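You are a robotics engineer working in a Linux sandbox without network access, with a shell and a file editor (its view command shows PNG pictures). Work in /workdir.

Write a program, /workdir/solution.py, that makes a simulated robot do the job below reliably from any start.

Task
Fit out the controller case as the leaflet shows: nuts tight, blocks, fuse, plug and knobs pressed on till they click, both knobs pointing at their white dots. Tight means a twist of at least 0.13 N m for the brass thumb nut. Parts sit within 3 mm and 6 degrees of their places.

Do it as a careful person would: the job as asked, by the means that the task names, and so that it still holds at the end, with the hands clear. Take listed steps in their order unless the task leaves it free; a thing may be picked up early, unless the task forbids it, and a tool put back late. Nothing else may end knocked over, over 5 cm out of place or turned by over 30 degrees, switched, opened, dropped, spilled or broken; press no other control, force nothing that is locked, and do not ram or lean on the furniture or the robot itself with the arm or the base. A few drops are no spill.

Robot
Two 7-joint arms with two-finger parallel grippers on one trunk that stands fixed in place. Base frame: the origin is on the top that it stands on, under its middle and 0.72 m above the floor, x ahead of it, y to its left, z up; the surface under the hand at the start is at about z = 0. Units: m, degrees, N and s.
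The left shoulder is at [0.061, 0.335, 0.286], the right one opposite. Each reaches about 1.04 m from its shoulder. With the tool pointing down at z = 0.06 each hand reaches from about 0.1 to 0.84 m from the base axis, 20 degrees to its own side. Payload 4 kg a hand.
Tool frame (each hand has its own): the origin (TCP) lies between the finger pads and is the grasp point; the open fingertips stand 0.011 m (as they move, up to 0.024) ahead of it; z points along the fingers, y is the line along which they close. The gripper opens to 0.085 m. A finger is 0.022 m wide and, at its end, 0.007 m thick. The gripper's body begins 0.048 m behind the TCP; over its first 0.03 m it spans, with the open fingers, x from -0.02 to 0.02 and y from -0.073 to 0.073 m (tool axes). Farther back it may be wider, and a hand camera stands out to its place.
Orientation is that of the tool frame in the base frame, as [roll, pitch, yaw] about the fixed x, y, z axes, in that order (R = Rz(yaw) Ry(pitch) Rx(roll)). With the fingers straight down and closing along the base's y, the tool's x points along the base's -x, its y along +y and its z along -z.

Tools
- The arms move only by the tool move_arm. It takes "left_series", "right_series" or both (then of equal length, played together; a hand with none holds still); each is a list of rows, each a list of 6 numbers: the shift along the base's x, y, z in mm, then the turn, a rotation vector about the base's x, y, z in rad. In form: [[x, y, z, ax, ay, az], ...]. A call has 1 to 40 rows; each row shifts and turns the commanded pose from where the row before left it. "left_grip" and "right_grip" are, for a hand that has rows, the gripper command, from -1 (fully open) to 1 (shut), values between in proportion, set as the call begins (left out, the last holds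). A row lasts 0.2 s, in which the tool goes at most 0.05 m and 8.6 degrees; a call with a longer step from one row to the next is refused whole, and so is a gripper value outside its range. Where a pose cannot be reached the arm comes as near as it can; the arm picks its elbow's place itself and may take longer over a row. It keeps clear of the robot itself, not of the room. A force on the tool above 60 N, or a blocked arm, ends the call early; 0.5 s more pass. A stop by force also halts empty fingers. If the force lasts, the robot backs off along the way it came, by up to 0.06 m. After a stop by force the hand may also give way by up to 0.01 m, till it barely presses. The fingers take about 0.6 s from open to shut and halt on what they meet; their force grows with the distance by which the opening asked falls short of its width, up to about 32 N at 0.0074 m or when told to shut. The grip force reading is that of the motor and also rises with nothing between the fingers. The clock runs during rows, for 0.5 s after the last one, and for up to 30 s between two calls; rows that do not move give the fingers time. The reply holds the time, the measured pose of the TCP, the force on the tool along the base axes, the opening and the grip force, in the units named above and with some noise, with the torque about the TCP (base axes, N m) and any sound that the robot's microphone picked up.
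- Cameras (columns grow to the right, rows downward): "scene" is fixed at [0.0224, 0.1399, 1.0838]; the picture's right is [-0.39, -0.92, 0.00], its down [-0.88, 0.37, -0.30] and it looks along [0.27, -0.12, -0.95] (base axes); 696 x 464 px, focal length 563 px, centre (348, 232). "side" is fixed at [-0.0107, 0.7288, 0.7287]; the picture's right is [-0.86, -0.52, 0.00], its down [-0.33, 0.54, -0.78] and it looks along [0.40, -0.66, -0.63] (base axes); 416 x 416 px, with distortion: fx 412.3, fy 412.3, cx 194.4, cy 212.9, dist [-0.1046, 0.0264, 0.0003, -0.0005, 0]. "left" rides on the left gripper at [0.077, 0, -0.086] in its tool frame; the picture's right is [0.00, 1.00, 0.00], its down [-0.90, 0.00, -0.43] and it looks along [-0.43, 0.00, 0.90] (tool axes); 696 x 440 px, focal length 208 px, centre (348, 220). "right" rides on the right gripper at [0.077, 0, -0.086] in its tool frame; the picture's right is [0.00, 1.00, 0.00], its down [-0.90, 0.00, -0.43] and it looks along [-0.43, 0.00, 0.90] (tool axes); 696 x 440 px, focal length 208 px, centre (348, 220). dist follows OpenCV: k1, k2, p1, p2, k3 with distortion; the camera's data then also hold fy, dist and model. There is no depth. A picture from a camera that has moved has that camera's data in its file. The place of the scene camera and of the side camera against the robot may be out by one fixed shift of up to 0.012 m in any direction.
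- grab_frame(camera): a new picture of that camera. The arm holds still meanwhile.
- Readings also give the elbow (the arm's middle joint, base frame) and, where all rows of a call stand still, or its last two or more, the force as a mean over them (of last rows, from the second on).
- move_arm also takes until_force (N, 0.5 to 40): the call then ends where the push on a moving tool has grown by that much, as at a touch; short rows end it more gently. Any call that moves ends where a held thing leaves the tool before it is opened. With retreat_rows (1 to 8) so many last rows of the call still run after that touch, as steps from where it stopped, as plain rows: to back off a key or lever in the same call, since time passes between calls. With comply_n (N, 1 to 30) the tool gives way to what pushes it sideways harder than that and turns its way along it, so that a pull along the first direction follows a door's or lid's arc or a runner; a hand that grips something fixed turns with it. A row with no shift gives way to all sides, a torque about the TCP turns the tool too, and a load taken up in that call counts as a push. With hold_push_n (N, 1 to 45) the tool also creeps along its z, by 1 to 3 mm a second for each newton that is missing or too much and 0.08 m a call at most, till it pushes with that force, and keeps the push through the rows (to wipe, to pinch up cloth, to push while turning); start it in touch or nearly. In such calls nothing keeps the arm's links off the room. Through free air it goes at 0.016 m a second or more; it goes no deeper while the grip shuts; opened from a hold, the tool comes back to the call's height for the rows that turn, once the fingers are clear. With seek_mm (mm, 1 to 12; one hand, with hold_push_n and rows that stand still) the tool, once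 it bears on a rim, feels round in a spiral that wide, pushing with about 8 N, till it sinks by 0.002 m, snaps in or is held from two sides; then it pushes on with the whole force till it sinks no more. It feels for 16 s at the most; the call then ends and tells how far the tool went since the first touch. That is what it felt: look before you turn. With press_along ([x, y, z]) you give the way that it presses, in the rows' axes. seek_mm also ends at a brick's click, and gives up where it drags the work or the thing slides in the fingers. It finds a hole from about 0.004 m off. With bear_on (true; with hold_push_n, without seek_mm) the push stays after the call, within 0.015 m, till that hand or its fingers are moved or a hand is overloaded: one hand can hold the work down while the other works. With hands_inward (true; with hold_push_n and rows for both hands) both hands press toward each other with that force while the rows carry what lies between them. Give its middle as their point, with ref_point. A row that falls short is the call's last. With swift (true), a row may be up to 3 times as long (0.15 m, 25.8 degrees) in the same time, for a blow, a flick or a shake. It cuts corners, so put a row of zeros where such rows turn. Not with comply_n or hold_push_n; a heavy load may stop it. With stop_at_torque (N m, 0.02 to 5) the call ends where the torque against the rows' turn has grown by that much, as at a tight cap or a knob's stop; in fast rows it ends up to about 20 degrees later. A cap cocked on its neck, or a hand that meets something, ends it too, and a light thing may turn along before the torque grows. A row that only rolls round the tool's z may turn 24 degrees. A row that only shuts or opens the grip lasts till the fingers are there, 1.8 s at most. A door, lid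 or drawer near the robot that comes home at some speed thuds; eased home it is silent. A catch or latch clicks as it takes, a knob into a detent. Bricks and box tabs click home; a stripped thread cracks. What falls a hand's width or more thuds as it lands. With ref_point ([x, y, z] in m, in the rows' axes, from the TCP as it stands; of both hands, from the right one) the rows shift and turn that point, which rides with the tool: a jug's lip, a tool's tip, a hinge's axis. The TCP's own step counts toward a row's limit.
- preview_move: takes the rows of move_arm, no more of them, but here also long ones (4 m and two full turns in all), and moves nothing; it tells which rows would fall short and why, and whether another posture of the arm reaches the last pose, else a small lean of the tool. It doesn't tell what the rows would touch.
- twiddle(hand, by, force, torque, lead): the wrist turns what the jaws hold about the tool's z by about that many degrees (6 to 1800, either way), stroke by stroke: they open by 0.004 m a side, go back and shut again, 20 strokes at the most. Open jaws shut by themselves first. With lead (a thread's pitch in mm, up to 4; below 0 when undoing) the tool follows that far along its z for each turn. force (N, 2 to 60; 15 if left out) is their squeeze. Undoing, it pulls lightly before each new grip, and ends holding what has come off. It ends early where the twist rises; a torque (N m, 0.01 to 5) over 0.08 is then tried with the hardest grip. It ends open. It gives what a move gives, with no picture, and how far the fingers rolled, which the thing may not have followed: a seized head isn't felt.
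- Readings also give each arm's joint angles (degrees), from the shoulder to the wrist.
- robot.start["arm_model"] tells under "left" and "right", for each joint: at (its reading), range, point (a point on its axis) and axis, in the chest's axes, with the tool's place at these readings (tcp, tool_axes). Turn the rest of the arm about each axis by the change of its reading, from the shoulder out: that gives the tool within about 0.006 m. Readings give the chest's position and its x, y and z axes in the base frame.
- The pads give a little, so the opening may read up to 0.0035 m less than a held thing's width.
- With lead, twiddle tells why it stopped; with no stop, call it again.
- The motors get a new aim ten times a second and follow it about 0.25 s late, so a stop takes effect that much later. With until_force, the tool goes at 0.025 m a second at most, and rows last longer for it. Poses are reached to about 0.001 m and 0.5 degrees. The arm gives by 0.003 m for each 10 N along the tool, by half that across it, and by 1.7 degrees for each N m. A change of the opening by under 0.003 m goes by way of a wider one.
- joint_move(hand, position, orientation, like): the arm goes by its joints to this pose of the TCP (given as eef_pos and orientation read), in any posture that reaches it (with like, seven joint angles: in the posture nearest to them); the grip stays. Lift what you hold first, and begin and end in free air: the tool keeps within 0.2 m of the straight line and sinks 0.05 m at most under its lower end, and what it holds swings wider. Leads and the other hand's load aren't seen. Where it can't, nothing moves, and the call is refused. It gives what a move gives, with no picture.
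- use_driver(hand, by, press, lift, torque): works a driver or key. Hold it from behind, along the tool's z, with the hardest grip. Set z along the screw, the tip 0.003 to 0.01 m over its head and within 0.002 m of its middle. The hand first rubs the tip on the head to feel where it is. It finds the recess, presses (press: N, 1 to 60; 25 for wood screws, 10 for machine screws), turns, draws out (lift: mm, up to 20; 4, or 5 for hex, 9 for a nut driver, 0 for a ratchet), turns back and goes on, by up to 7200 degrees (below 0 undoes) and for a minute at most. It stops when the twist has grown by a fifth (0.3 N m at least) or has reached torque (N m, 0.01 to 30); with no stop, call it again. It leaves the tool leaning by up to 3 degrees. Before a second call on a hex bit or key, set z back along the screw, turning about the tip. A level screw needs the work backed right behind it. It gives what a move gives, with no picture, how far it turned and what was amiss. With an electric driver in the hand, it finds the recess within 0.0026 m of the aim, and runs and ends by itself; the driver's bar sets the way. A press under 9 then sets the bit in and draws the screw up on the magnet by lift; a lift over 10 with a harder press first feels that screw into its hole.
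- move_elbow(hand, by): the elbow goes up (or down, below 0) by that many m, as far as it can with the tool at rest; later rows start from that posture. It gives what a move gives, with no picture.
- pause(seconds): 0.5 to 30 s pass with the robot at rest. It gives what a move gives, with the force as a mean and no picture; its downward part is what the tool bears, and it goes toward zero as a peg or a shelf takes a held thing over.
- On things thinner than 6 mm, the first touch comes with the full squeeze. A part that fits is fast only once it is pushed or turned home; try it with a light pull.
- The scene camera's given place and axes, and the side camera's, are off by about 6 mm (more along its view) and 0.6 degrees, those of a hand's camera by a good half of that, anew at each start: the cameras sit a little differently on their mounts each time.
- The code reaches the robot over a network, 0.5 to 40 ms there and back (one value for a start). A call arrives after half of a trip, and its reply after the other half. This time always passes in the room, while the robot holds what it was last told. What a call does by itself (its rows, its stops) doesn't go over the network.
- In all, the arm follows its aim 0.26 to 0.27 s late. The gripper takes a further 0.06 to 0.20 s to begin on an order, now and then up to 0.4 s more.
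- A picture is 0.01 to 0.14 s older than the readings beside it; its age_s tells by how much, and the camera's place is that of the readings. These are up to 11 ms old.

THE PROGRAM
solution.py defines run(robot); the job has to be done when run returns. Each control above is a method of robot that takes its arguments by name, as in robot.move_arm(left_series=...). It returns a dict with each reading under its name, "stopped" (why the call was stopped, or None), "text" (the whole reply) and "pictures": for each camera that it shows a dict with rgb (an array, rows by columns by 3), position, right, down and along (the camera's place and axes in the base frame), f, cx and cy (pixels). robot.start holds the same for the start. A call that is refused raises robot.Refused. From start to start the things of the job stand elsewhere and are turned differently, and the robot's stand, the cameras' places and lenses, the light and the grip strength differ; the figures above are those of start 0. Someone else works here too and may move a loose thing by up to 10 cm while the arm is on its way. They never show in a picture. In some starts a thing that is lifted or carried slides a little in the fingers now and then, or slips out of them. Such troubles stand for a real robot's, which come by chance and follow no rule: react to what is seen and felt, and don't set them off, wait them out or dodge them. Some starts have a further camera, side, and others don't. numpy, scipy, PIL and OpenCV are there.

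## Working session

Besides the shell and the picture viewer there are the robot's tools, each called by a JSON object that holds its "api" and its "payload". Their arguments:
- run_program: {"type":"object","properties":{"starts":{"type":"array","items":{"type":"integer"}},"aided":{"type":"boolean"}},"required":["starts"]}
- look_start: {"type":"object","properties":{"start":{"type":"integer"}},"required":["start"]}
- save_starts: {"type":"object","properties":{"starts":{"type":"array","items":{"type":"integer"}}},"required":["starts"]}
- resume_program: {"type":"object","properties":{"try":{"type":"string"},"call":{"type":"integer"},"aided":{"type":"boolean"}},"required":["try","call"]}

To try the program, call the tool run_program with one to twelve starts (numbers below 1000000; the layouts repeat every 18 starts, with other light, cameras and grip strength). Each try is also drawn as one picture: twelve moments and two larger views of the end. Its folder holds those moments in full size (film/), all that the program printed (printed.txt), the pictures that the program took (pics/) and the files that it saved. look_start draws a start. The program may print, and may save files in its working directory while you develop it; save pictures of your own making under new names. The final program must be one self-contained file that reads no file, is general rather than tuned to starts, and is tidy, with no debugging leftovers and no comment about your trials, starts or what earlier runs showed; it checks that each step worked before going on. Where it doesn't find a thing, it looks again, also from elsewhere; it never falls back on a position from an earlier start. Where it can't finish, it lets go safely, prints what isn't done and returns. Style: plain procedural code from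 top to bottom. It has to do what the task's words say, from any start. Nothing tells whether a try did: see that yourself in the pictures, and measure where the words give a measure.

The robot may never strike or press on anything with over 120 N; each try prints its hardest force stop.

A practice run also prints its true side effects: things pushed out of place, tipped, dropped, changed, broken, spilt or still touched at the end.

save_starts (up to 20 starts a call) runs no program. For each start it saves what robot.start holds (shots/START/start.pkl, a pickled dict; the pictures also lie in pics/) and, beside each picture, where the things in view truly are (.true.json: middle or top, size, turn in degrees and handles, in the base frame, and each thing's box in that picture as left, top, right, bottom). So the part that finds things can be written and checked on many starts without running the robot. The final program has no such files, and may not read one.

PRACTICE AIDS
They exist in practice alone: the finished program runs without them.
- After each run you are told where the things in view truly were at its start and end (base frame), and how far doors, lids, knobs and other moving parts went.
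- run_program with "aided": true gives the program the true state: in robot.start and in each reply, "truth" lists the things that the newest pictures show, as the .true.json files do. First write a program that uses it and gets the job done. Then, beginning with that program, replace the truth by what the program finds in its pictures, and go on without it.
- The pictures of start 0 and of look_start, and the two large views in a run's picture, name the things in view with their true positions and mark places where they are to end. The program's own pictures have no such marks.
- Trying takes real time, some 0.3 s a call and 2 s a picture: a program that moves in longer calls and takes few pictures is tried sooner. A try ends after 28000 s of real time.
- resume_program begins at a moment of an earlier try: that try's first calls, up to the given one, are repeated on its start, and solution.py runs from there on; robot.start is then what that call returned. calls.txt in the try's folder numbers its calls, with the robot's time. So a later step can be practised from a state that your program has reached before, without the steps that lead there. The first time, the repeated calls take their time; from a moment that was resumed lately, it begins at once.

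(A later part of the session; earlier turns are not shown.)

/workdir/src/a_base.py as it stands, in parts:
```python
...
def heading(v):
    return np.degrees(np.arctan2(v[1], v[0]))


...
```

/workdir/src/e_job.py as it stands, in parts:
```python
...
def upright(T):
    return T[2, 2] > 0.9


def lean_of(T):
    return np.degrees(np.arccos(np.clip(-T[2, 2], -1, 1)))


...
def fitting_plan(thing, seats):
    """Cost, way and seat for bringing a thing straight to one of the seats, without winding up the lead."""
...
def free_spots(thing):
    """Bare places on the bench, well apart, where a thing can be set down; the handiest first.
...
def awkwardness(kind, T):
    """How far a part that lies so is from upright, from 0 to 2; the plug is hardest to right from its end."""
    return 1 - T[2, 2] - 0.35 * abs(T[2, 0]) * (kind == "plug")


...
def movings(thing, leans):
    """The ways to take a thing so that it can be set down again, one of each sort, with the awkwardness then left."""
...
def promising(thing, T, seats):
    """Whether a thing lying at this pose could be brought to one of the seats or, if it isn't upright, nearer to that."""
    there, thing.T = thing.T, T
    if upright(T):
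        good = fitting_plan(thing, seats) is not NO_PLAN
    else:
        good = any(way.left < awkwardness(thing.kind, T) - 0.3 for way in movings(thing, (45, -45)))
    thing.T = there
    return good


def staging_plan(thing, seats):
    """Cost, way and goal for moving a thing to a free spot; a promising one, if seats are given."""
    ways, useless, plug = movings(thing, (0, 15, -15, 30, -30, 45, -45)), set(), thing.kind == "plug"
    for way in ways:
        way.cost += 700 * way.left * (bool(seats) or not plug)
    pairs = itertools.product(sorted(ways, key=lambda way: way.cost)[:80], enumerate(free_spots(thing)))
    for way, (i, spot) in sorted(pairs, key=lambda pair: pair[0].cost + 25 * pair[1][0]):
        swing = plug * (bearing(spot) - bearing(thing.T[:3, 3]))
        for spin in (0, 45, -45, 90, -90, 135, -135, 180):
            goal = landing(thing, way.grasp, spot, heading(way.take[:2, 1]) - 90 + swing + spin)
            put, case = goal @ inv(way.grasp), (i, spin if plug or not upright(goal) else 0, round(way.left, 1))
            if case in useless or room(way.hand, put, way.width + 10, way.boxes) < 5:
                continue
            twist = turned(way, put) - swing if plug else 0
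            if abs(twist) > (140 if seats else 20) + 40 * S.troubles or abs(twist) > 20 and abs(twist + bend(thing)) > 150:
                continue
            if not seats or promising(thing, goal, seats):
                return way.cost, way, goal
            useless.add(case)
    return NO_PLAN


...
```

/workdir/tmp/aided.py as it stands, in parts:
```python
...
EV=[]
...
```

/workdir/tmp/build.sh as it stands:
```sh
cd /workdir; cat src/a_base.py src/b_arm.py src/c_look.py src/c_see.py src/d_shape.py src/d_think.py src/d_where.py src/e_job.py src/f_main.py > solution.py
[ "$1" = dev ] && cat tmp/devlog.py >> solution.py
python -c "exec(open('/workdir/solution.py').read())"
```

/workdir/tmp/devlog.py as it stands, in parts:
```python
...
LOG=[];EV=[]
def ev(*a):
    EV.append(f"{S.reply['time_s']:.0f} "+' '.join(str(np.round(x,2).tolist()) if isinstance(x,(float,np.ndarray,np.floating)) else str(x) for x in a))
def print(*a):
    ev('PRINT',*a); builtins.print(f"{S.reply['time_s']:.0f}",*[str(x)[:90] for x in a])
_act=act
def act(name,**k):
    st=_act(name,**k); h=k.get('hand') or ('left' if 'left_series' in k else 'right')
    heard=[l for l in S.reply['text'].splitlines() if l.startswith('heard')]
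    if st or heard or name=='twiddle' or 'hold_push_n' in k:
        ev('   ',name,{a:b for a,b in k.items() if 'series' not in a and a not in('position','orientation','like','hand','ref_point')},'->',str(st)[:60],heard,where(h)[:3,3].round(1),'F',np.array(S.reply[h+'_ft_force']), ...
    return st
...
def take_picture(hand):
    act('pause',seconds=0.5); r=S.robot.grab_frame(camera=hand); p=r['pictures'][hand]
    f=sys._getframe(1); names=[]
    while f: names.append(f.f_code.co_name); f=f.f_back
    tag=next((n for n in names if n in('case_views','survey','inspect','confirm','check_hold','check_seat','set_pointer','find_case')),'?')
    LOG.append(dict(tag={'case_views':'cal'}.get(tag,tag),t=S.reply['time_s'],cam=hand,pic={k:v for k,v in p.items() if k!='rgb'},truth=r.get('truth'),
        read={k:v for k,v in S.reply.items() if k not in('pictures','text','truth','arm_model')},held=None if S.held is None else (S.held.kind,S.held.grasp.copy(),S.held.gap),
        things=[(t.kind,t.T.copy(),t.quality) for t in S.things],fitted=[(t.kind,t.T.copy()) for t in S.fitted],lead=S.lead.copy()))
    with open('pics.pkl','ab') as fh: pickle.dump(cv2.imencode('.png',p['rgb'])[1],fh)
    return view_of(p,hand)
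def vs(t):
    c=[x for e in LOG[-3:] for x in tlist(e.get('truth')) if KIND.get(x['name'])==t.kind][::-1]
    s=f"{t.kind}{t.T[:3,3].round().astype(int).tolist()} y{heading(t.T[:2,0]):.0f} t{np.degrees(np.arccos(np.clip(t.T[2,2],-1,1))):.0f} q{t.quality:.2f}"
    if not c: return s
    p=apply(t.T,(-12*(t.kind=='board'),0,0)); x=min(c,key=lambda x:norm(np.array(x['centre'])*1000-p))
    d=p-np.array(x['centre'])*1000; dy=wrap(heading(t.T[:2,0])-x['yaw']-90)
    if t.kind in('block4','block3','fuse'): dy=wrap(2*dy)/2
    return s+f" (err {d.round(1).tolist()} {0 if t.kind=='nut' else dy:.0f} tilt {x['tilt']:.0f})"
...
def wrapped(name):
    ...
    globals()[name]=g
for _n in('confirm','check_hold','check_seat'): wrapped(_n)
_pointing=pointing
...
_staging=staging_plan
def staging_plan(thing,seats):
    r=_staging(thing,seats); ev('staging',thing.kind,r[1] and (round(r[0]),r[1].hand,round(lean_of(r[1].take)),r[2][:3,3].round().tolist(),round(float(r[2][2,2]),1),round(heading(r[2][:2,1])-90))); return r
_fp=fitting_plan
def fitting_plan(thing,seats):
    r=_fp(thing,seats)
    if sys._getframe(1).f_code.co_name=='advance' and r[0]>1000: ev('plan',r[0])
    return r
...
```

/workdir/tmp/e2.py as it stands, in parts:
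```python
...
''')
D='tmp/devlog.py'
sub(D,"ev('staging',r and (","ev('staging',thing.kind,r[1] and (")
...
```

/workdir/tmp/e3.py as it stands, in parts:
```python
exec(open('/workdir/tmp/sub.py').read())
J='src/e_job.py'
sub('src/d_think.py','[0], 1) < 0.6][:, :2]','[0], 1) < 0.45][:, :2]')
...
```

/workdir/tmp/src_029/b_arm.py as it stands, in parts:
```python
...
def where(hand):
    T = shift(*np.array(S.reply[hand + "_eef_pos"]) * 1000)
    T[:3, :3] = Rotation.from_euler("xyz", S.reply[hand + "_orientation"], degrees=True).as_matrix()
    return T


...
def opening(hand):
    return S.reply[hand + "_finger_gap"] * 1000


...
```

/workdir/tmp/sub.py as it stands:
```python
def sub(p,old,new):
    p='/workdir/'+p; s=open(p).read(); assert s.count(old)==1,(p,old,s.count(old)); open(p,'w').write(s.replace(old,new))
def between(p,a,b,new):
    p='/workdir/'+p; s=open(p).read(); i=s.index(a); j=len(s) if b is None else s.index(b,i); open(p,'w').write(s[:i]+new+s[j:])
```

```bash
cd /workdir && cat src/d_think.py && cat tmp/t_plug.py tmp/t_plan.py tmp/groups.py tmp/f.sh
```

```text
# ---------------------------------------------------------------- recognising things

def in_case(points, margin=0):
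    return (np.abs(apply(inv(S.case), points)[..., :2]) < np.add((136.5, 87), margin)).all(-1)


def floor_at(points):
    """The height of what lies under these points: the bench, the case's floor, or the board in it."""
    on_board = (np.abs(apply(inv(S.case), points)[..., :2] - BOARD_SEAT[:2]) < (102, 85)).all(-1) & bool(S.fitted)
    return np.where(on_board, BOARD_SEAT[2], 21 * in_case(points))


def shows(view, points):
    """Whether neither the fingers nor the case's walls hide these points."""
    eye, clear = camera(view)[:3, 3], sample(view.free, project(view, points)) > 0.99
    for z in (RIM, 55, 32):
        share = np.clip((z - points[..., 2:]) / (eye[2] - points[..., 2:]), 0, 1)
        clear &= in_case(points + share * (eye - points)) == in_case(points)
    return clear


def painted(views, points, colours, least=1):
    """For each colour, the share of the views that show it at each point, counted out of so many at least."""
    seen = [(view, shows(view, points), project(view, points)) for view in views]
    count = np.maximum(sum(clear for _, clear, _ in seen), least).astype(np.float32)
    return [sum(clear * sample(hue(view, name), pixels) for view, clear, pixels in seen) / count for name in colours]


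def blobs(views, centre, reach, colours):
    """For each colour, the places round the centre with a small patch of it; first the plain ones on bare wood."""
    points = plane(shift(*centre[:2]), reach, reach, 3)
    points[..., 2] = floor_at(points) + 9
    free = np.ones(points.shape[:2], bool)
    for frame, half, _ in zip(*fixtures([piece for thing in S.things if thing.kind == "board"
                                         for piece in thing_boxes(thing)])):
        free &= (np.abs(apply(frame, points)) > half + (3, 3, 6)).any(-1)
    found, (wood, *shares) = [], painted(views, points, ["wood", *colours])
    for share in shares:
        strength = (blur(share * free, 1.7) - 1.2 * blur(share * free, 7)) * free
        peaks = (strength == cv2.dilate(strength, np.ones((5, 5)))) & (strength > 0.07)
        found.append(points[peaks][np.argsort(-(strength * (0.1 + blur(wood, 7) ** 2))[peaks])])
    return found


def postures(kind):
    """The ways in which a part can rest, each as a list of poses on a floor at zero."""
    if kind in ROUND:
        ways = [(np.eye(4), 360 if kind == "knob" else 1), (turn("x", 180), 1), (turn("y", 90), 360)]
        ways += [(turn("y", 50), 360)] if kind == "nut" else []
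    else:
        ways = [(np.eye(4), 180), (turn("x", 180), 180), (turn("y", 90), 360), (turn("x", 90), 360)]
    if kind == "plug":
        ways += [(turn(axis, 45), 360) for axis in "xy"]
    return [np.array([flat(0, 0, yaw, height_of(kind, R) / 2) @ R for yaw in range(start, min(start + 180, span), 12)])
            for R, span in ways for start in range(0, span, 180)]


def right_way_round(part, views):
    """The part turned end for end where that fits better; a plug counts only with a lead leaving it."""
    options = [rated(part.kind, part.T @ turn(axis, angle), views) for axis, angle in zip("xxyz", (0, 180, 180, 180))]
    for option in options if part.kind == "plug" else ():
        lead = painted(views, apply(option.T, grid((-8, -10, -12, -14), [0], [4])[None]), ["orange"])[0].mean()
        option.merit += 100 * lead
        option.quality *= min(1, 0.5 + 5 * lead)
    return best_of(options)


def fit_part(kind, p, views):
    """The best-fitting part of this kind near a point: at rest on the floor, or else leaning."""
    steps, floor = np.linspace(-1, 1, 4) * (5 if "block" in kind else 3), floor_at(p)
    offsets = np.array([shift(*p[:2] + d, floor) for d in grid(steps, steps)])
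    views = [window(view, p, 40) for view in views]
    starts = []
    for poses in postures(kind):
        poses = (offsets[:, None] @ poses).reshape(-1, 4, 4)
        scores = merit(kind, poses, views, 1.5)
        starts.append((scores.max(), poses[scores.argmax()]))
    fits = [polish(kind, T, views, (1.5, 1.5, 0, 0, 0, 6)) for _, T in sorted(starts, key=lambda start: -start[0])[:4]]
    best = best_of(fits)
    if 0.4 < best.quality < 1.35 or kind == "plug":
        leaning = [polish(kind, shift(z=2) @ fit.T, views, (3, 3, 4, 12, 12, 8)) for fit in fits]
        best = best_of([best] + [fit for fit in leaning if fit.merit > 1.15 * best.merit + 8
                                 and fit.T[2, 3] - height_of(kind, fit.T) / 2 > floor - 3])
    return right_way_round(best, views)


def recognise(views, centre, wanted):
    """The loose parts near a point: all kinds close by, and those of the wanted kind's colour farther out too."""
    found = []
    for colour, places in zip(COLOURS, blobs(views, centre, 135, COLOURS)):
        kinds = [kind for kind in SIZE if PAINT[kind][0] == colour]
        for p in places[(wanted in kinds) | (norm((places - centre)[:, :2], axis=1) < 75) & ~in_case(places)][:10]:
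            if not any(other.quality > 1.2 and (np.abs(apply(inv(other.T), p)) < np.divide(SIZE[other.kind], 2)).all()
                       for other in found):
                found += [fit_part(kind, p, views) for kind in kinds]
    parts = []
    for part in sorted(found, key=lambda part: -part.merit):
        alone = all(apart(part, other) > 13 for other in parts + S.fitted[1:])
        if part.quality > 0.62 and alone and distance(np.r_[part.T[:3, 3], 2][None], fixtures()) > 0:
            parts.append(part)
    return parts


def apart(thing, other):
    return norm((thing.T - other.T)[:2, 3])


def board_pattern(x, y):
    d = np.maximum(np.abs(x) - 101.5, np.abs(y) - 77.5)
    inside, round_it = (d < 0) & (d > -25), (d > 0) & (d < 20)
    return inside / inside.sum() - round_it / round_it.sum()


def guess_board(views, centre, reach, z):
    """The level pose, up to half a turn, in which a board at this height covers the most blue."""
    points = plane(shift(*centre[:2], z), reach, reach, 4)
    return sweep(painted(views, points, ["blue"])[0], points, 4, board_pattern, 156, range(0, 180, 4))[1]


def fit_board(views, centre):
    """The best-fitting board round a point: flat on the bench, or else at any height and lean."""
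    fits = []
    for z, spread in ((3, (5, 5, 0, 0, 0, 2)), (34, (8, 8, 8, 8, 8, 3)), (70, (8, 8, 12, 10, 10, 3))):
        T = guess_board(views, centre, 300, z)
        fits += [polish("board", T @ turn("z", flip) @ shift(*SINK), views, spread, sigmas=(4, 2, 1, 0.5))
                 for flip in (0, 180)]
        if best_of(fits).quality > 1.2:
            break
    return best_of(fits)


def fit_leaflet(views):
    """The pose of the middle of the leaflet's lower edge, or None."""
    places = grid(range(130, 230, 6), range(-150, 151, 6), (-6, -3, 0, 3, 6))
    poses = np.array([S.case @ flat(*place) for place in places])
    views = [window(view, apply(S.case, (230, 0, 130)), 360) for view in views]
    scores = np.concatenate([merit("leaflet", batch, views, 2) for batch in np.array_split(poses, 10)])
    leaflet = polish("leaflet", poses[scores.argmax()], views, (3, 3, 0, 0, 0, 1.5))
    return leaflet.T if leaflet.merit > 60 else None


def trace_lead(views, centre, reach, step, share):
    """Bring the points of the plug's lead round this place up to date: those that this share of the views show."""
    side, heights = np.arange(-reach - 20, reach + 21, step), np.arange(-8, 96, step)
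    columns = grid(side, side, heights).reshape(-1, len(heights), 3) + np.r_[centre[:2], 0]
    found = []
    for batch in np.array_split(columns, 8):
        orange = painted(views, batch, ["orange"], min(len(views), 2 + len(views) // 5))[0]
        best = np.arange(len(batch)), gaussian_filter1d(orange, 5 / step, mode="constant").argmax(1)
        found.append(batch[best][orange[best] > share])
    found = np.vstack(found)
    S.lead = np.vstack([S.lead[(np.abs(S.lead - centre)[:, :2] > reach).any(1)],
                        found[norm(found - apply(S.case, SWITCH), axis=1) < LEAD_REACH - 20]])


def clutter(views):
    """The places round the case that don't show as bare bench."""
    points = plane(shift(*S.case[:2, 3]), 600, 600, 5)
    return points[blur(painted(views, points, ["wood"])[0], 1) < 0.45][:, :2]


def pointing(T, view):
    """A standing knob's pose with -x along its pointer, and how well its face matches.

    The pointer runs on down the knob's side, which tells the most where that side faces the camera.
    """
    top, side = plane(np.eye(4), 8, 8, 0.4), plane(shift(-7.6) @ turn("y", 90), 4.5, 2.4, 0.3).reshape(-1, 3)
    r, grey = norm(top, axis=2), view.rgb.sum(2)
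    face = blur(((r > 5.3) & (r < 7.1) | (np.abs(top[..., 1]) < 0.9) & (top[..., 0] < 0)).astype(np.float32), 1.3)
    patches = [(top[r < 6.4] + (0, 0, 9.5), face[r < 6.4]), (side, np.exp(-side[:, 1] ** 2))]

    def matches(x):
        pose = T @ flat(x[0], x[1], 10 * x[2])
        return [np.nan_to_num(np.corrcoef(sample(grey, project(view, apply(pose, points)[None]))[0], shade)[0, 1])
                for points, shade in patches]

    x = max(grid([0], [0], range(36)), key=lambda x: matches(x)[0])
    facing = abs(wrap(heading(-apply(inv(T), camera(view)[:3, 3])) - 10 * x[2])) < 40
    x = minimize(lambda x: -np.dot(matches(x), (1, facing)), x, method="Nelder-Mead",
                 options={"initial_simplex": x + 0.4 * np.eye(4, 3), "xatol": 0.01}).x
    return T @ flat(*x[:2], 10 * x[2]), matches(x)[0]
src0=open('/workdir/tmp/t_plan.py').read(); exec(src0[:src0.index('for n in map')])
rng=np.random.default_rng(int(sys.argv[1]))
for n in map(int,sys.argv[2:]):
    setup(Fake(n,globals())); S.mount={None:np.eye(4),'left':np.eye(4),'right':np.eye(4)}; S.troubles=0; S.hints={}; S.lead=np.zeros((0,3))
    board=S.case@shift(*BOARD_SEAT); plug=[t for t in S.things if t.kind=='plug'][0]; T0=plug.T
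    S.fitted=[SimpleNamespace(kind=k,T=board@shift(*p)) for k,p in [('board',SINK)]+STEPS[:-1]]; S.things=[plug]; seat=board@shift(*STEPS[-1][1])
    S.working=S.hands[0]; S.rest={h:rest_posture(h) for h in SIDE}; S.clutter=np.zeros((1,2)); out=[]; t0=time.time()
    for name,R in (('0',None),('U',np.eye(4)),('B',turn('y',90)),('B',turn('y',90)),('C',turn('y',-90)),('D',turn('x',90)),('D',turn('x',-90)),('E',turn('x',180))):
        b=rng.uniform(25,120); p=apply(S.case,SWITCH+rng.uniform(170,240)*np.array([np.cos(np.radians(b)),np.sin(np.radians(b)),0]))
        plug.T=T0 if R is None else flat(*p[:2],heading(S.case[:2,0])+b+rng.uniform(-120,120),height_of('plug',R)/2+6*(name=='C'))@R
        if distance(np.r_[plug.T[:3,3],15][None],fixtures())<0 and R is not None: continue
        s=name+':'
        for k in range(4):
            c,w,g=fitting_plan(plug,[seat])
            if w: s+=f"{w.hand[0]}{lean_of(w.take):.0f}/{lean_of(g@inv(w.grasp)):.0f}"; break
            c,w,g=staging_plan(plug,[seat])
            if not w: s+='~'; c,w,g=staging_plan(plug,[])
            if not w: s+='NONE'; break
            s+=f"[{w.hand[0]}{lean_of(w.take):.0f} a{awkwardness('plug',g):.1f} d{norm((g-plug.T)[:2,3]):.0f}]"; plug.T=g
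        out.append(s)
    print(n,'  '.join(out),round(time.time()-t0),flush=True)
import sys,pickle,time; sys.path.insert(0,'/workdir/tmp')
exec(''.join(open(f'/workdir/src/{n}.py').read() for n in 'a_base b_arm c_look c_see d_shape d_think d_where e_job'.split()))
from truth import things
from fake import Fake
KIND={'circuit board':'board','brass thumb nut':'nut','four-way terminal block':'block4','three-way terminal block':'block3','pointer knob':'knob','cube fuse':'fuse','switch plug':'plug'}
src=open('/workdir/tmp/aided.py').read()
exec(src[src.index('def tlist'):src.index('TAG=')]); exec(src[src.index('def bare'):src.index('    LOG.append(dict(tag=\'start\'')])
S.clutter=grid(np.arange(-100,150,20),np.arange(-900,900,20))
def take_picture(h): return SimpleNamespace(hand=h,given=where(h)@shift(*LENS))
for n in map(int,sys.argv[1:]):
    setup(Fake(n,globals())); S.mount={None:np.eye(4),'left':np.eye(4),'right':np.eye(4)}; lf=S.leaflet; S.troubles=0; S.hints={}; S.leaflet=None; th=S.things; S.things=[]
    out=[str([len(case_views(h)) for h in S.hands]),str([len(look_around(apply(S.case,(*p,0)),(340,),1)) for p in BENCH]).replace(', ','')]; S.leaflet=lf; S.things=th
    S.board=S.case@shift(*BOARD_SEAT); t0=time.time()
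    pl=[t for t in S.things if t.kind=='plug'][0]; cl=S.clutter; S.clutter=np.vstack([cl]+[t.T[:2,3] for t in S.things]); st=staging_plan(pl,[]); S.clutter=cl; out.append('PARK '+(f"{st[1].hand[0]}{lean_of(st[1].take):.0f} b{bearing(st[2][:3,3]):.0f} r{norm(st[2][:3,3]-apply(S.case,SWITCH)):.0f} aside{min(norm((stretched_lead(st[2][:3,3])-t.T[:3,3])[:,:2],axis=1).min() for t in S.things if t is not pl):.0f} {st[2][2,2]:.0f} |" if st[1] else 'NONE'))
    for kind,place in [('board',SINK)]+STEPS:
        seat=S.board@shift(*place); seats=[seat@turn('z',y) for y in {"nut": range(0, 360, 15), "block4": (0, 180), "block3": (0, 180), "fuse": (0, 180)}.get(kind, (0,))]
        thing=min([t for t in S.things if t.kind==kind],key=lambda t:norm(t.T[:3,3]-S.case[:3,3]))
        nv=len(look_around(thing.T[:3,3],(215,280),3))
        p=fitting_plan(thing,seats)
        if p[1] is None:
            st=staging_plan(thing,seats)
            if st[1]: out.append(f"[{st[1].hand[0]}{lean_of(st[1].take):.0f} {st[2][0,3]:.0f},{st[2][1,3]:.0f},{st[2][2,2]:.1f}]"); thing.T=st[2]; p=fitting_plan(thing,seats)
        thing.T=seat; n2=len(look_around(seat[:3,3],(230,),2))
        out.append(f"{kind[:2]}{'' if nv==3 else '!%d'%nv}{'' if n2==2 else '?%d'%n2}:"+('NONE' if p[1] is None else f"{p[1].hand[0]}{lean_of(p[1].take):.0f}/{lean_of(p[2]@inv(p[1].grasp)):.0f}"+(f"g{p[1].gap-p[1].width}" if p[1].gap-p[1].width<20 else '')))
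        S.things = [other for other in S.things if other is not thing]; S.fitted.append(thing)
    print(n,' '.join(out),round(time.time()-t0),flush=True)
# builds tmp/groups.pkl: light-weight list of 3-view groups, pre and hold pictures with truth
SRC=['a_base','b_arm','c_look','c_see','d_shape']+(['d_think'] if __import__('os').path.exists('/workdir/src/d_think.py') else [])+['d_where','e_job']
exec(open('/workdir/tmp/env.py').read())
KIND={'circuit board':'board','brass thumb nut':'nut','four-way terminal block':'block4','three-way terminal block':'block3','pointer knob':'knob','cube fuse':'fuse','switch plug':'plug'}
R20=['020_start%d'%s for s in (2,3,5,6,7,8,16,17)]
def truths(e):
    return [SimpleNamespace(kind=KIND[x['name']],p=np.array(x['centre'])*1000,yaw=x['yaw']+90,tilt=x['tilt'],raw=x) for x in tt(e) if x['name'] in KIND]
def groups(L):
    G={}
    for i,e in enumerate(L):
        if 'group' in e: G.setdefault(e['group'],[]).append(e)
    out=[]
    for g,es in G.items():
        kind=es[0]['tag'].split()[1]
        c=[t for e in es for t in truths(e) if t.kind==kind]
        if not c: continue
        t=min(c,key=lambda t:norm(t.p-es[0]['target']))
        out.append((g,kind,t,es))
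    return out
def crop(v,p,r=24,k=3):
    c=project(v,p); M=np.array([[k,0,k*(r-c[0])],[0,k,k*(r-c[1])]])
    return cv2.warpAffine(v.rgb,M,(2*r*k,2*r*k),flags=cv2.INTER_CUBIC).clip(0,255).astype(np.uint8)

def opened(run):
    L=load(run); S.mount=L[0]['mount']; S.case=L[0]['case']; S.wood={}; S.things=[]; S.fitted=[]; S.leaflet=None; S.working=None
    for h in SIDE:
        vs=[mk(e) for e in L[1:] if e['tag']=='cal' and e['cam']==h]
        if vs: learn_wood(vs)
    return L
def draw(v,kind,T,p=None,r=24,k=3,col=(255,0,255)):
    p=T[:3,3] if p is None else p
    im=crop(v,p,r,k).copy(); c=project(v,p); sh=SHAPE[kind]
    t=apply(inv(T),camera(v)[:3,3]); t/=norm(t); l,rr=sh[:,6:9]@t,sh[:,9:12]@t
    w=(np.abs((l>0)*1.-(rr>0))+sh[:,12]*np.clip(3*np.minimum(l,rr),0,1))*(t[2]<=sh[:,14])
    for q in (project(v,apply(T,sh[w>.3,:3]))-c+r)*k: cv2.circle(im,(int(round(q[0])),int(round(q[1]))),0,col,-1)
    return im
def scene(L,i):
    """state at log entry i"""
    lf=[x for e in L for x in (tt(e) if 'truth' in e and e['truth'] is not None else []) if 'leaflet' in x['name']][0]
    S.leaflet=flat(lf['centre'][0]*1000,lf['centre'][1]*1000,lf['yaw']+90)@shift(-96.5)
    S.fitted=[SimpleNamespace(kind='board',T=S.case@shift(*BOARD_SEAT)@shift(*SINK))] if any(e['tag']=='board' for e in L[:i]) else []
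def tilt_of(T): return np.degrees(np.arccos(np.clip(T[2,2],-1,1)))
def draw(v,kind,T,p=None,r=24,k=3,col=(255,0,255)):
    p=T[:3,3] if p is None else p
    im=crop(v,p,r,k).copy(); c=project(v,p); sh=SHAPE[kind]
    t=apply(inv(T),camera(v)[:3,3]); t/=norm(t); l,rr=sh[:,6:9]@t,sh[:,9:12]@t
    w=(np.abs((l>0)*1.-(rr>0))+sh[:,12]*np.clip(3*np.minimum(l,rr),0,1))*(t[2]<=sh[:,14])
    for s in sh[w>.3]:
        a,b=((project(v,apply(T,[s[:3]-s[3:6]/4,s[:3]+s[3:6]/4]))-c+r)*k).round().astype(int).clip(-999,9999)
        cv2.line(im,tuple(map(int,a)),tuple(map(int,b)),col,1)
    return im
_opened=opened
def opened(run):
    import os
    fn=f'/workdir/tmp/cal_{run}.pkl'; L=load(run)
    if not os.path.exists(fn):
        S.hands=L[0]['hands']; S.mount={None:np.eye(4),'left':np.eye(4),'right':np.eye(4)}
        c=calibrate([mk(e) for e in L[1:] if e['tag']=='cal'],L[0]['case']); print('cal',run,c[:2,3],heading(c[:2,0]).round(2)); pickle.dump((c,S.mount),open(fn,'wb'))
    S.case,S.mount=pickle.load(open(fn,'rb')); S.wood={}; S.things=[]; S.fitted=[]; S.leaflet=None; S.working=None
    for h in SIDE:
        vs=[mk(e) for e in L[1:] if e['tag']=='cal' and e['cam']==h]
        if vs: learn_wood(vs)
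    return L
def state(L,i):
    """planner state as logged at entry i"""
    e=L[i]; S.reply=e['read']; S.hands=L[0]['hands']; S.rest=L[0]['rest']; S.leaflet=L[0]['leaflet']; S.working=e['cam']; S.lead=e["lead"]; S.held=None; S.troubles=0; S.hints={}
    S.things=[SimpleNamespace(kind=k,T=T,quality=q) for k,T,q in e['things']]; S.fitted=[SimpleNamespace(kind=k,T=T) for k,T in e['fitted']]
    S.clutter=np.array([t.p[:2] for t in truths(L[0])]+[[0,0]])
def plot(sets,c,half=90,k=3):
    """top view and two side views of coloured point sets"""
    ims=[]
    for a,b in ((0,1),(0,2),(1,2)):
        im=np.full((2*half*k,2*half*k,3),255,np.uint8)
        for pts,col in sets:
            for p in pts: cv2.circle(im,(int((p[a]-c[a]+half)*k),int((half-p[b]+c[b])*k)),max(1,int(p[3]*k)) if len(p)>3 else 1,col,1)
        ims.append(im)
    return ims
f () 
{ 
    awk -v a=$2 -v b=$3 '$1>=a && $1<=b' runs/$1/ev.txt | sed -E "s/; the commanded pose is now the measured one//; s/; the commanded pose.*\[\] \[/ [/; s/stopped in row/row/; s/\((left|right) hand\)//; s/move_arm//; s/'//g; s/ +/ /g; s/the force on the tool changed by as much as was asked/touch/; s/it sank and bears again, or is held from two sides/sank/;s/; the commanded pose is now t//" | cut -c1-170;
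    echo
}
```

```bash
cd /workdir && export OMP_NUM_THREADS=1 OPENBLAS_NUM_THREADS=1 && (python tmp/t_plug.py 1 0 1 4 8 > tmp/p1.txt 2>&1 & python tmp/t_plug.py 2 9 10 15 7 > tmp/p2.txt 2>&1; wait); cat tmp/p1.txt tmp/p2.txt
```

```text
0 0:r0/0  U:r0/0  B:[l45 a-0.0 d1]r0/0  B:[r0 a0.7 d10][r0 a0.7 d0][r0 a0.7 d0][r0 a0.7 d0]  C:[l45 a-0.0 d4]r0/0  D:[r45 a-0.0 d38]r0/0  D:[l0 a1.0 d8][l0 a1.0 d0][l0 a1.0 d0][l0 a1.0 d0]  E:[r45 a0.7 d4][r0 a0.7 d0][r0 a0.7 d0][r0 a0.7 d0] 36
1 0:r0/0  U:r0/0  B:[r0 a0.6 d1][r45 a-0.0 d0]r0/0  B:[r0 a0.7 d4][r0 a0.7 d0][r0 a0.7 d0][r0 a0.7 d0]  C:[r0 a0.7 d7][r45 a-0.0 d0]r0/0  D:[r45 a-0.0 d1]r0/0  D:[r45 a-0.0 d4]r0/0  E:[r45 a0.7 d47][r45 a-0.0 d9]r0/0 22
4 0:[l0 a-0.0 d22]r0/0  U:r0/0  B:[r0 a0.6 d7][r45 a-0.0 d0]r0/0  B:[l0 a0.6 d12][r45 a-0.0 d0]r0/0  C:[r45 a0.0 d7]r0/0  D:[l45 a-0.0 d6]r0/0  D:[r0 a1.0 d6][r0 a1.0 d0][r0 a1.0 d0][r0 a1.0 d0]  E:[l45 a0.6 d42][l0 a0.6 d0][l0 a0.6 d0][l0 a0.6 d0] 31
8 0:[r15 a-0.0 d166]r30/30  U:r0/0  B:[r0 a0.7 d7][r0 a0.7 d0][r0 a0.7 d0][r0 a0.7 d0]  C:[r45 a-0.0 d45]r0/0  D:[r45 a-0.0 d45]r0/0  D:[l30 a1.0 d44][r0 a1.0 d0][r0 a1.0 d0][r0 a1.0 d0]  E:[r45 a0.7 d0][l45 a-0.0 d45]r0/0 29
9 0:[l15 a-0.0 d44]r15/15  U:l0/0  B:l58/32  B:l58/32  C:[l0 a0.6 d3][l0 a0.6 d0][l0 a0.6 d0][l0 a0.6 d0]  D:[l45 a-0.0 d1]l0/0  D:[r45 a0.0 d0]l0/0  E:[l45 a0.7 d8][l45 a-0.0 d0]l0/0 26
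10 0:r30/30  U:r30/30  B:[l0 a0.7 d12][r0 a0.7 d0][r0 a0.7 d0][r0 a0.7 d0]  B:[l30 a0.7 d4][r45 a-0.0 d44]r30/30  C:[r45 a-0.0 d4]r0/0  D:[r45 a0.0 d6]r0/0  D:[r45 a-0.0 d42]r0/0  E:[r45 a1.0 d9][l45 a-0.0 d45]r0/0 36
15 0:l0/0  U:l0/0  B:[r45 a-0.0 d7]l0/0  B:[l45 a-0.0 d7]l0/0  C:[l0 a0.6 d8][l45 a-0.0 d0]l0/0  D:[l0 a1.0 d8][l45 a-0.0 d0]l0/0  D:[l0 a1.0 d7][l45 a0.0 d0]l0/0  E:[l45 a0.7 d43][l0 a0.7 d12][l45 a-0.0 d0]l0/0 29
7 0:[l45 a-0.0 d125]r0/0  U:r30/30  B:[r45 a-0.0 d5]r0/0  B:[l45 a0.0 d39]r0/0  C:[l0 a0.6 d43][r45 a0.0 d43]r0/0  D:[r45 a0.0 d6]r0/0  D:[l45 a-0.0 d95]r0/0  E:[l45 a0.7 d87][l45 a-0.0 d1]r0/0 28
```

```bash
cd /workdir && export OMP_NUM_THREADS=1 OPENBLAS_NUM_THREADS=1 && python - <<'E'
exec(open('/workdir/tmp/sub.py').read())
sub('src/e_job.py','''    there, thing.T = thing.T, T
    if upright(T):
        good = fitting_plan(thing, seats) is not NO_PLAN
    else:
        good = any(way.left < awkwardness(thing.kind, T) - 0.3 for way in movings(thing, (45, -45)))
    thing.T = there
    return good
''','''    there, thing.T = thing.T, T
    plan = fitting_plan(thing, seats) if upright(T) else staging_plan(thing, seats, righting=True)
    thing.T = there
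    return plan is not NO_PLAN
''')
sub('src/e_job.py','''def staging_plan(thing, seats):
    """Cost, way and goal for moving a thing to a free spot; a promising one, if seats are given."""
    ways, useless, plug = movings(thing, (0, 15, -15, 30, -30, 45, -45)), set(), thing.kind == "plug"
    for way in ways:
        way.cost += 700 * way.left * (bool(seats) or not plug)
    pairs = itertools.product(sorted(ways, key=lambda way: way.cost)[:80], enumerate(free_spots(thing)))
''','''def staging_plan(thing, seats, righting=False):
    """Cost, way and goal for moving a thing to a free spot; a promising one, if seats are given."""
    ways, useless, plug = movings(thing, (45, -45) if righting else (0, 15, -15, 30, -30, 45, -45)), set(), thing.kind == "plug"
    ways = [way for way in ways if not righting or way.left < awkwardness(thing.kind, thing.T) - 0.3]
    for way in ways:
        way.cost += 700 * way.left * (bool(seats) or not plug)
    spots = free_spots(thing)[:3 if righting else 12] if ways else []
    pairs = itertools.product(sorted(ways, key=lambda way: way.cost)[:80], enumerate(spots))
''')
E
(python tmp/t_plug.py 1 0 1 4 8 > tmp/p1.txt 2>&1 & python tmp/t_plug.py 2 9 10 15 7 > tmp/p2.txt 2>&1; wait); cat tmp/p1.txt tmp/p2.txt
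```

```text
0 0:r0/0  U:r0/0  B:[l45 a-0.0 d1]r0/0  B:[r0 a0.7 d10][l45 a0.0 d0]r0/0  C:[l45 a-0.0 d4]r0/0  D:[r45 a-0.0 d38]r0/0  D:[l0 a1.0 d8][l45 a0.0 d0]r0/0  E:[r45 a0.7 d93][l45 a-0.0 d105]r0/0 22
1 0:r0/0  U:r0/0  B:[r0 a0.6 d1][r45 a-0.0 d0]r0/0  B:[r0 a0.7 d40][r45 a-0.0 d1]r0/0  C:[r0 a0.7 d7][r45 a-0.0 d0]r0/0  D:[r45 a-0.0 d1]r0/0  D:[r45 a-0.0 d4]r0/0  E:[r45 a0.7 d47][r45 a-0.0 d9]r0/0 18
4 0:[l0 a-0.0 d22]r0/0  U:r0/0  B:[r0 a0.6 d7][r45 a-0.0 d0]r0/0  B:[l0 a0.6 d12][r45 a-0.0 d0]r0/0  C:[r45 a0.0 d7]r0/0  D:[l45 a-0.0 d6]r0/0  D:[r0 a1.0 d6][r45 a-0.0 d0]r0/0  E:[r45 a1.0 d2][r45 a0.0 d0]r0/0 25
8 0:[r15 a-0.0 d166]r30/30  U:r0/0  B:[r0 a0.7 d7]r58/32  C:[r45 a-0.0 d45]r0/0  D:[r45 a-0.0 d45]r0/0  D:[r15 a1.0 d84][r45 a-0.0 d0]r0/0  E:[r45 a0.7 d0][l45 a-0.0 d45]r0/0 23
9 0:[l15 a-0.0 d44]r15/15  U:l0/0  B:l58/32  B:l58/32  C:[l0 a0.6 d3][l0 a0.6 d0][l0 a0.6 d0][l0 a0.6 d0]  D:[l45 a-0.0 d1]l0/0  D:[r45 a0.0 d0]l0/0  E:[l45 a0.7 d8][l45 a-0.0 d0]l0/0 24
10 0:r30/30  U:r30/30  B:[l0 a0.6 d12][l45 a-0.0 d85]r0/0  B:[l30 a0.7 d4][r45 a-0.0 d44]r30/30  C:[r45 a-0.0 d4]r0/0  D:[r45 a0.0 d6]r0/0  D:[r45 a-0.0 d42]r0/0  E:[r45 a1.0 d51][l45 a0.0 d40]r0/0 26
15 0:l0/0  U:l0/0  B:[r45 a-0.0 d7]l0/0  B:[l45 a-0.0 d7]l0/0  C:[l0 a0.6 d8][l45 a-0.0 d0]l0/0  D:[l0 a1.0 d8][l45 a-0.0 d0]l0/0  D:[l0 a1.0 d7][l45 a0.0 d0]l0/0  E:[l45 a0.7 d43][l0 a0.7 d12][l45 a-0.0 d0]l0/0 29
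7 0:[l45 a-0.0 d125]r0/0  U:r30/30  B:[r45 a-0.0 d5]r0/0  B:[l45 a0.0 d39]r0/0  C:[l0 a0.6 d43][r45 a0.0 d43]r0/0  D:[r45 a0.0 d6]r0/0  D:[l45 a-0.0 d95]r0/0  E:[l45 a0.7 d87][l45 a-0.0 d1]r0/0 26
```

```bash
cd /workdir && export OMP_NUM_THREADS=1 OPENBLAS_NUM_THREADS=1 && python - <<'E'
exec(open('/workdir/tmp/sub.py').read())
sub('src/e_job.py','way.cost += 700 * way.left','way.cost += 1500 * way.left')
sub('tmp/devlog.py',"f_code.co_name=='advance'","f_code.co_name=='fetch'")
sub('tmp/devlog.py',"'check_hold','check_seat','set_pointer','find_case')),'?')","'check_hold','check_seat','height_seen','set_pointer','find_case')),'?')")
sub('tmp/devlog.py',"tag={'case_views':'cal'}.get(tag,tag)","tag={'case_views':'cal','height_seen':'check_seat'}.get(tag,tag)")
sub('tmp/devlog.py',"def staging_plan(thing,seats):\n    r=_staging(thing,seats); ev(","def staging_plan(thing,seats,righting=False):\n    r=_staging(thing,seats,righting)\n    if righting: return r\n    ev(")
sub('tmp/devlog.py',"for _n in('confirm','check_hold','check_seat'): wrapped(_n)","""for _n in('confirm','check_hold'): wrapped(_n)
_hs=height_seen
def height_seen(thing,seat,count):
    r=_hs(thing,seat,count); ev('height_seen',f'#{len(LOG)-1}',r,vs(S.last),'off',(S.last.T-seat)[:3,3].round(1)); return r
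_pick=pick
def pick(thing,way):
    ev('pick',thing.kind,way.hand,f'lean {lean_of(way.take):.0f} cost {way.cost:.0f} w{way.width} g{way.gap} across {heading(way.take[:2,1]):.0f}',way.grasp[:3,3].round(1)); _pick(thing,way)
_grip=grip
def grip(hand,gap):
    _grip(hand,gap)
    if gap==0 and sys._getframe(1).f_code.co_name!='tighten': ev('    shut',opening(hand),where(hand)[:3,3].round(1))""")
sub('tmp/devlog.py',"    ev('PRINT',*a);","    if str(a[0]).startswith(('Stopped','Clearing')): EV.append(traceback.format_exc())\n    if 'slipped' in str(a[0]): ev('    slip at',where(S.working)[:3,3].round(),str(S.slip)[:150])\n    ev('PRINT',*a);")
sub('tmp/devlog.py',"    st=_act(name,**k); h=","    try: st=_act(name,**k)\n    except Trouble: S.slip=(name,sys._getframe(2).f_code.co_name,sys._getframe(3).f_code.co_name,sys._getframe(4).f_code.co_name); raise\n    h=")
E
(python tmp/t_plug.py 2 9 2 3 5 > tmp/p1.txt 2>&1 & python tmp/t_plug.py 3 11 12 13 17 > tmp/p2.txt 2>&1; wait); cat tmp/p1.txt tmp/p2.txt; sed -i 's/stretched_lead(st\[2\]\[:3,3\])/swung_lead(pl,st[2][:3,3])/' tmp/t_plan.py; (python tmp/t_plan.py 0 1 2 3 4 5 6 7 8 > tmp/p1.txt 2>&1 & python tmp/t_plan.py 9 10 11 12 13 14 15 16 17 > tmp/p2.txt 2>&1; wait); cat tmp/p1.txt tmp/p2.txt
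```

```text
9 0:[l15 a-0.0 d44]r15/15  U:l0/0  B:l58/32  B:l58/32  C:[l0 a0.6 d3][l45 a-0.0 d0]l0/0  D:[l45 a-0.0 d1]l0/0  D:[r45 a0.0 d0]l0/0  E:[l45 a0.7 d8][l45 a-0.0 d0]l0/0 17
2 0:r0/0  U:r15/15  B:[r0 a0.7 d12][l45 a0.0 d43]r0/0  B:[r0 a0.6 d4][r45 a0.0 d0]r15/15  C:[r45 a-0.0 d4]r0/0  D:[r45 a0.0 d6]r0/0  D:[r45 a-0.0 d1]r0/0  E:[r45 a0.6 d85][r45 a-0.0 d0]r0/0 24
3 0:r0/0  U:r0/0  B:[l0 a0.6 d7][l45 a-0.0 d0]r0/0  B:[l45 a-0.0 d7]r0/0  C:[r45 a0.0 d8]r0/0  D:[l0 a1.0 d8][l45 a-0.0 d0]r0/0  D:[l0 a1.0 d39][l45 a-0.0 d0]r0/0  E:[l45 a0.7 d72][r45 a-0.0 d0]r0/0 25
5 0:r0/0  U:r30/30  B:[r45 a-0.0 d5]r0/0  B:[l45 a0.0 d39]r0/0  C:[l0 a0.7 d3][r45 a-0.0 d89]r0/0  D:[r45 a0.0 d6]r0/0  D:[l0 a1.0 d58][l45 a-0.0 d41]r0/0  E:[r45 a0.7 d40][l45 a-0.0 d0]r0/0 26
11 0:r15/15  U:[r30 a-0.0 d46]r0/0  B:[r45 a-0.0 d4]r0/0  B:[r15 a0.7 d12][r45 a0.0 d0]r30/30  C:[r45 a0.0 d39]r0/0  D:[r45 a-0.0 d123]r0/0  D:[r0 a1.0 d49][r45 a-0.0 d0]r0/0  E:[l45 a1.0 d88][r45 a0.0 d75]r0/0 32
12 0:[l15 a-0.0 d35]l0/0  U:r0/0  B:[l0 a0.7 d50]l58/32  B:[r45 a-0.0 d5]r0/0  C:[r45 a-0.0 d44]r0/0  D:[r45 a-0.0 d43]r0/0  D:[r45 a-0.0 d4]r0/0  E:[r45 a0.7 d103][l45 a-0.0 d0]r0/0 24
13 0:r0/0  U:r0/0  B:[l0 a0.7 d4][l45 a0.0 d0]r0/0  B:[r0 a0.7 d7]r58/32  C:[l0 a0.7 d8][r45 a0.0 d0]r0/0  D:[l45 a-0.0 d8]r0/0  D:[l45 a-0.0 d36]r0/0  E:[l45 a0.7 d136][r45 a-0.0 d43]r0/0 21
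17 0:[l0 a-0.0 d23]l0/0  U:l0/0  B:[l0 a0.6 d0]l58/32  B:[r45 a0.0 d54]l0/0  C:[l0 a0.6 d7][l45 a-0.0 d0]l0/0  D:[r45 a-0.0 d3]l0/0  D:[l45 a-0.0 d1]l0/0  E:[l45 a0.6 d45][l45 a-0.0 d0]l0/0 29
0 [6, 6] [11111] PARK r0 b90 r196 aside12 1 | bo:r0/0 nu:r0/0 nu:l0/0 nu:r0/0 bl:r0/0 [r30 334,191,1.0] bl:r0/0 bl:r0/0 fu:l15/15 kn:r0/0 kn:l0/0 pl:r0/0 12
1 [6] [11111] PARK r0 b35 r245 aside52 1 | bo:r15/15 nu:r0/0 nu:r0/0 nu:r0/0 bl:r0/0g12 bl:r0/0 bl:r0/0 [r45 865,-562,1.0] fu!2:r30/30 kn:r15/15 kn:r0/0 pl:r0/0 8
2 [6, 6] [11111] PARK r0 b105 r214 aside53 1 | bo:r0/0 nu:r0/0 nu:r0/0 nu:l0/0 bl:r0/0 bl:l0/0 bl:r0/0 fu:r15/15 kn:l0/0 kn:l0/0 pl:r0/0 11
3 [6, 6] [11111] PARK r0 b35 r196 aside60 1 | bo:r0/0 nu:r0/0 nu:r0/0 nu:r0/0 bl:r0/0 bl:r0/0 bl:r0/0g12 fu:r30/30 kn:l0/0 kn:l0/0 pl:r0/0 11
4 [6, 6] [11111] PARK r0 b35 r227 aside66 1 | bo:r0/0 nu:r0/0 nu:r0/0 [r15 314,191,1.0] nu:r0/0 bl:r0/0 bl:r0/0 bl:l30/30 fu:l0/0 kn:l0/0 kn:l0/0 [r0 452,169,1.0] pl:r0/0 14
5 [6, 6] [11111] PARK r0 b40 r216 aside47 1 | bo:l0/0 nu:r0/0 nu:r0/0 [r15 314,191,1.0] nu:r0/0 bl:r0/0 bl:r0/0 bl:r0/0 fu:r15/15 kn:l0/0 kn:l0/0 pl:r0/0 14
6 [6, 6] [11111] PARK r30 b110 r222 aside19 1 | bo:l0/0 nu:r0/0 nu:r0/0 nu:l0/0 bl:r0/0 bl:r0/0 bl:r0/0 fu:r15/15 kn:r0/0 kn:r0/0 pl:l30/30g12 11
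7 [6, 6] [11111] PARK r0 b45 r219 aside38 0 | bo:r15/15 nu:r0/0 nu:r0/0 [r15 374,191,1.0] nu:r0/0 bl:r30/30g12 bl:r0/0 bl:r0/0g7 fu:r0/0 kn:l0/0 kn:l15/15 [l45 399,242,1.0] pl:r0/0 19
8 [6, 6] [11111] PARK r15 b85 r172 aside101 1 | bo:l0/0 nu:r0/0 nu:r0/0 nu:r0/0 bl:r0/0 bl:r0/0 bl:r0/0 fu:r30/30 kn:r0/0 kn:l0/0 [r15 191,232,1.0] pl:r0/0 12
9 [4, 6] [11111] PARK r15 b30 r196 aside58 1 | bo:r0/0 nu:r0/0 nu:r0/0 nu:r0/0 bl:r0/0 bl:r15/15 bl:l15/15 [r45 314,-469,1.0] fu:r0/0 kn:r0/0 kn:r0/0 [r15 449,-152,1.0] pl:r15/15 13
10 [6, 6] [11111] PARK r0 b95 r201 aside57 1 | bo:r15/15 nu:r0/0 nu:r0/0 [r45 244,191,1.0] nu:r0/0 bl:r0/0 bl:r0/0 bl:r0/0 fu:l15/15 kn:l0/0 kn:l0/0 pl:r30/30g12 13
11 [6, 6] [11011] PARK r15 b35 r181 aside72 1 | bo:l0/0 nu:r0/0 nu:r0/0 [r45 394,211,1.0] nu:r0/0 bl:r0/0 bl:r0/0 bl:r0/0 fu:l0/0 kn:r0/0 kn:r0/0 pl:r15/15 15
12 [6, 6] [11111] PARK r15 b35 r183 aside69 1 | bo:r0/0 nu:l0/0 nu:r0/0 nu:l0/0 bl:r0/0 bl:r0/0g12 bl:r0/0 fu:r15/15 kn:r0/0 kn:l0/0 [r15 412,181,1.0] pl:r0/0 11
13 [6, 6] [11111] PARK r0 b90 r220 aside41 1 | bo:r0/0 nu:r0/0 nu:l0/0 nu:r0/0 bl:r15/15 bl:r0/0 bl:r0/0 fu:l0/0 kn:r0/0 kn:l0/0 pl:r0/0 10
14 [6, 6] [11111] PARK r0 b100 r172 aside75 1 | bo:r0/0 nu:l0/0 [r15 354,191,1.0] nu:r0/0 [r15 354,191,1.0] nu:r0/0 bl:r0/0 bl:r0/0 bl:r30/30 fu:l30/30 kn:r0/0 kn:r0/0 [r0 449,148,1.0] pl:r15/15g12 18
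15 [6, 6] [11111] PARK r0 b75 r264 aside6 1 | bo:r15/15 nu:r0/0 nu:r0/0 nu:r0/0 [r15 384,-59,1.0] bl:l0/0 bl:l0/0 bl:r0/0 fu:r0/0 kn:r0/0 kn:r0/0 pl:r0/0 13
16 [6, 6] [11111] PARK r0 b35 r196 aside72 1 | bo:r0/0 nu:r0/0 nu:r0/0 [r15 314,191,1.0] nu:r0/0 bl:r0/0g12 bl:r0/0 bl:r15/15 fu:l0/0 kn:l0/0 kn:l0/0 pl:r0/0 14
17 [6, 6] [11111] PARK r0 b75 r210 aside58 1 | bo:r0/0 nu:r0/0 nu:r0/0 nu:r0/0 bl:l0/0 bl:l0/0 bl:r0/0 fu:r15/15 kn:r0/0g7 kn:r0/0 [r0 453,-77,1.0] pl:r0/0 14
```

```bash
cd /workdir && sh tmp/build.sh dev && rm -rf tmp/src_033 && cp -r src tmp/src_033
```

```text
(no output)
```

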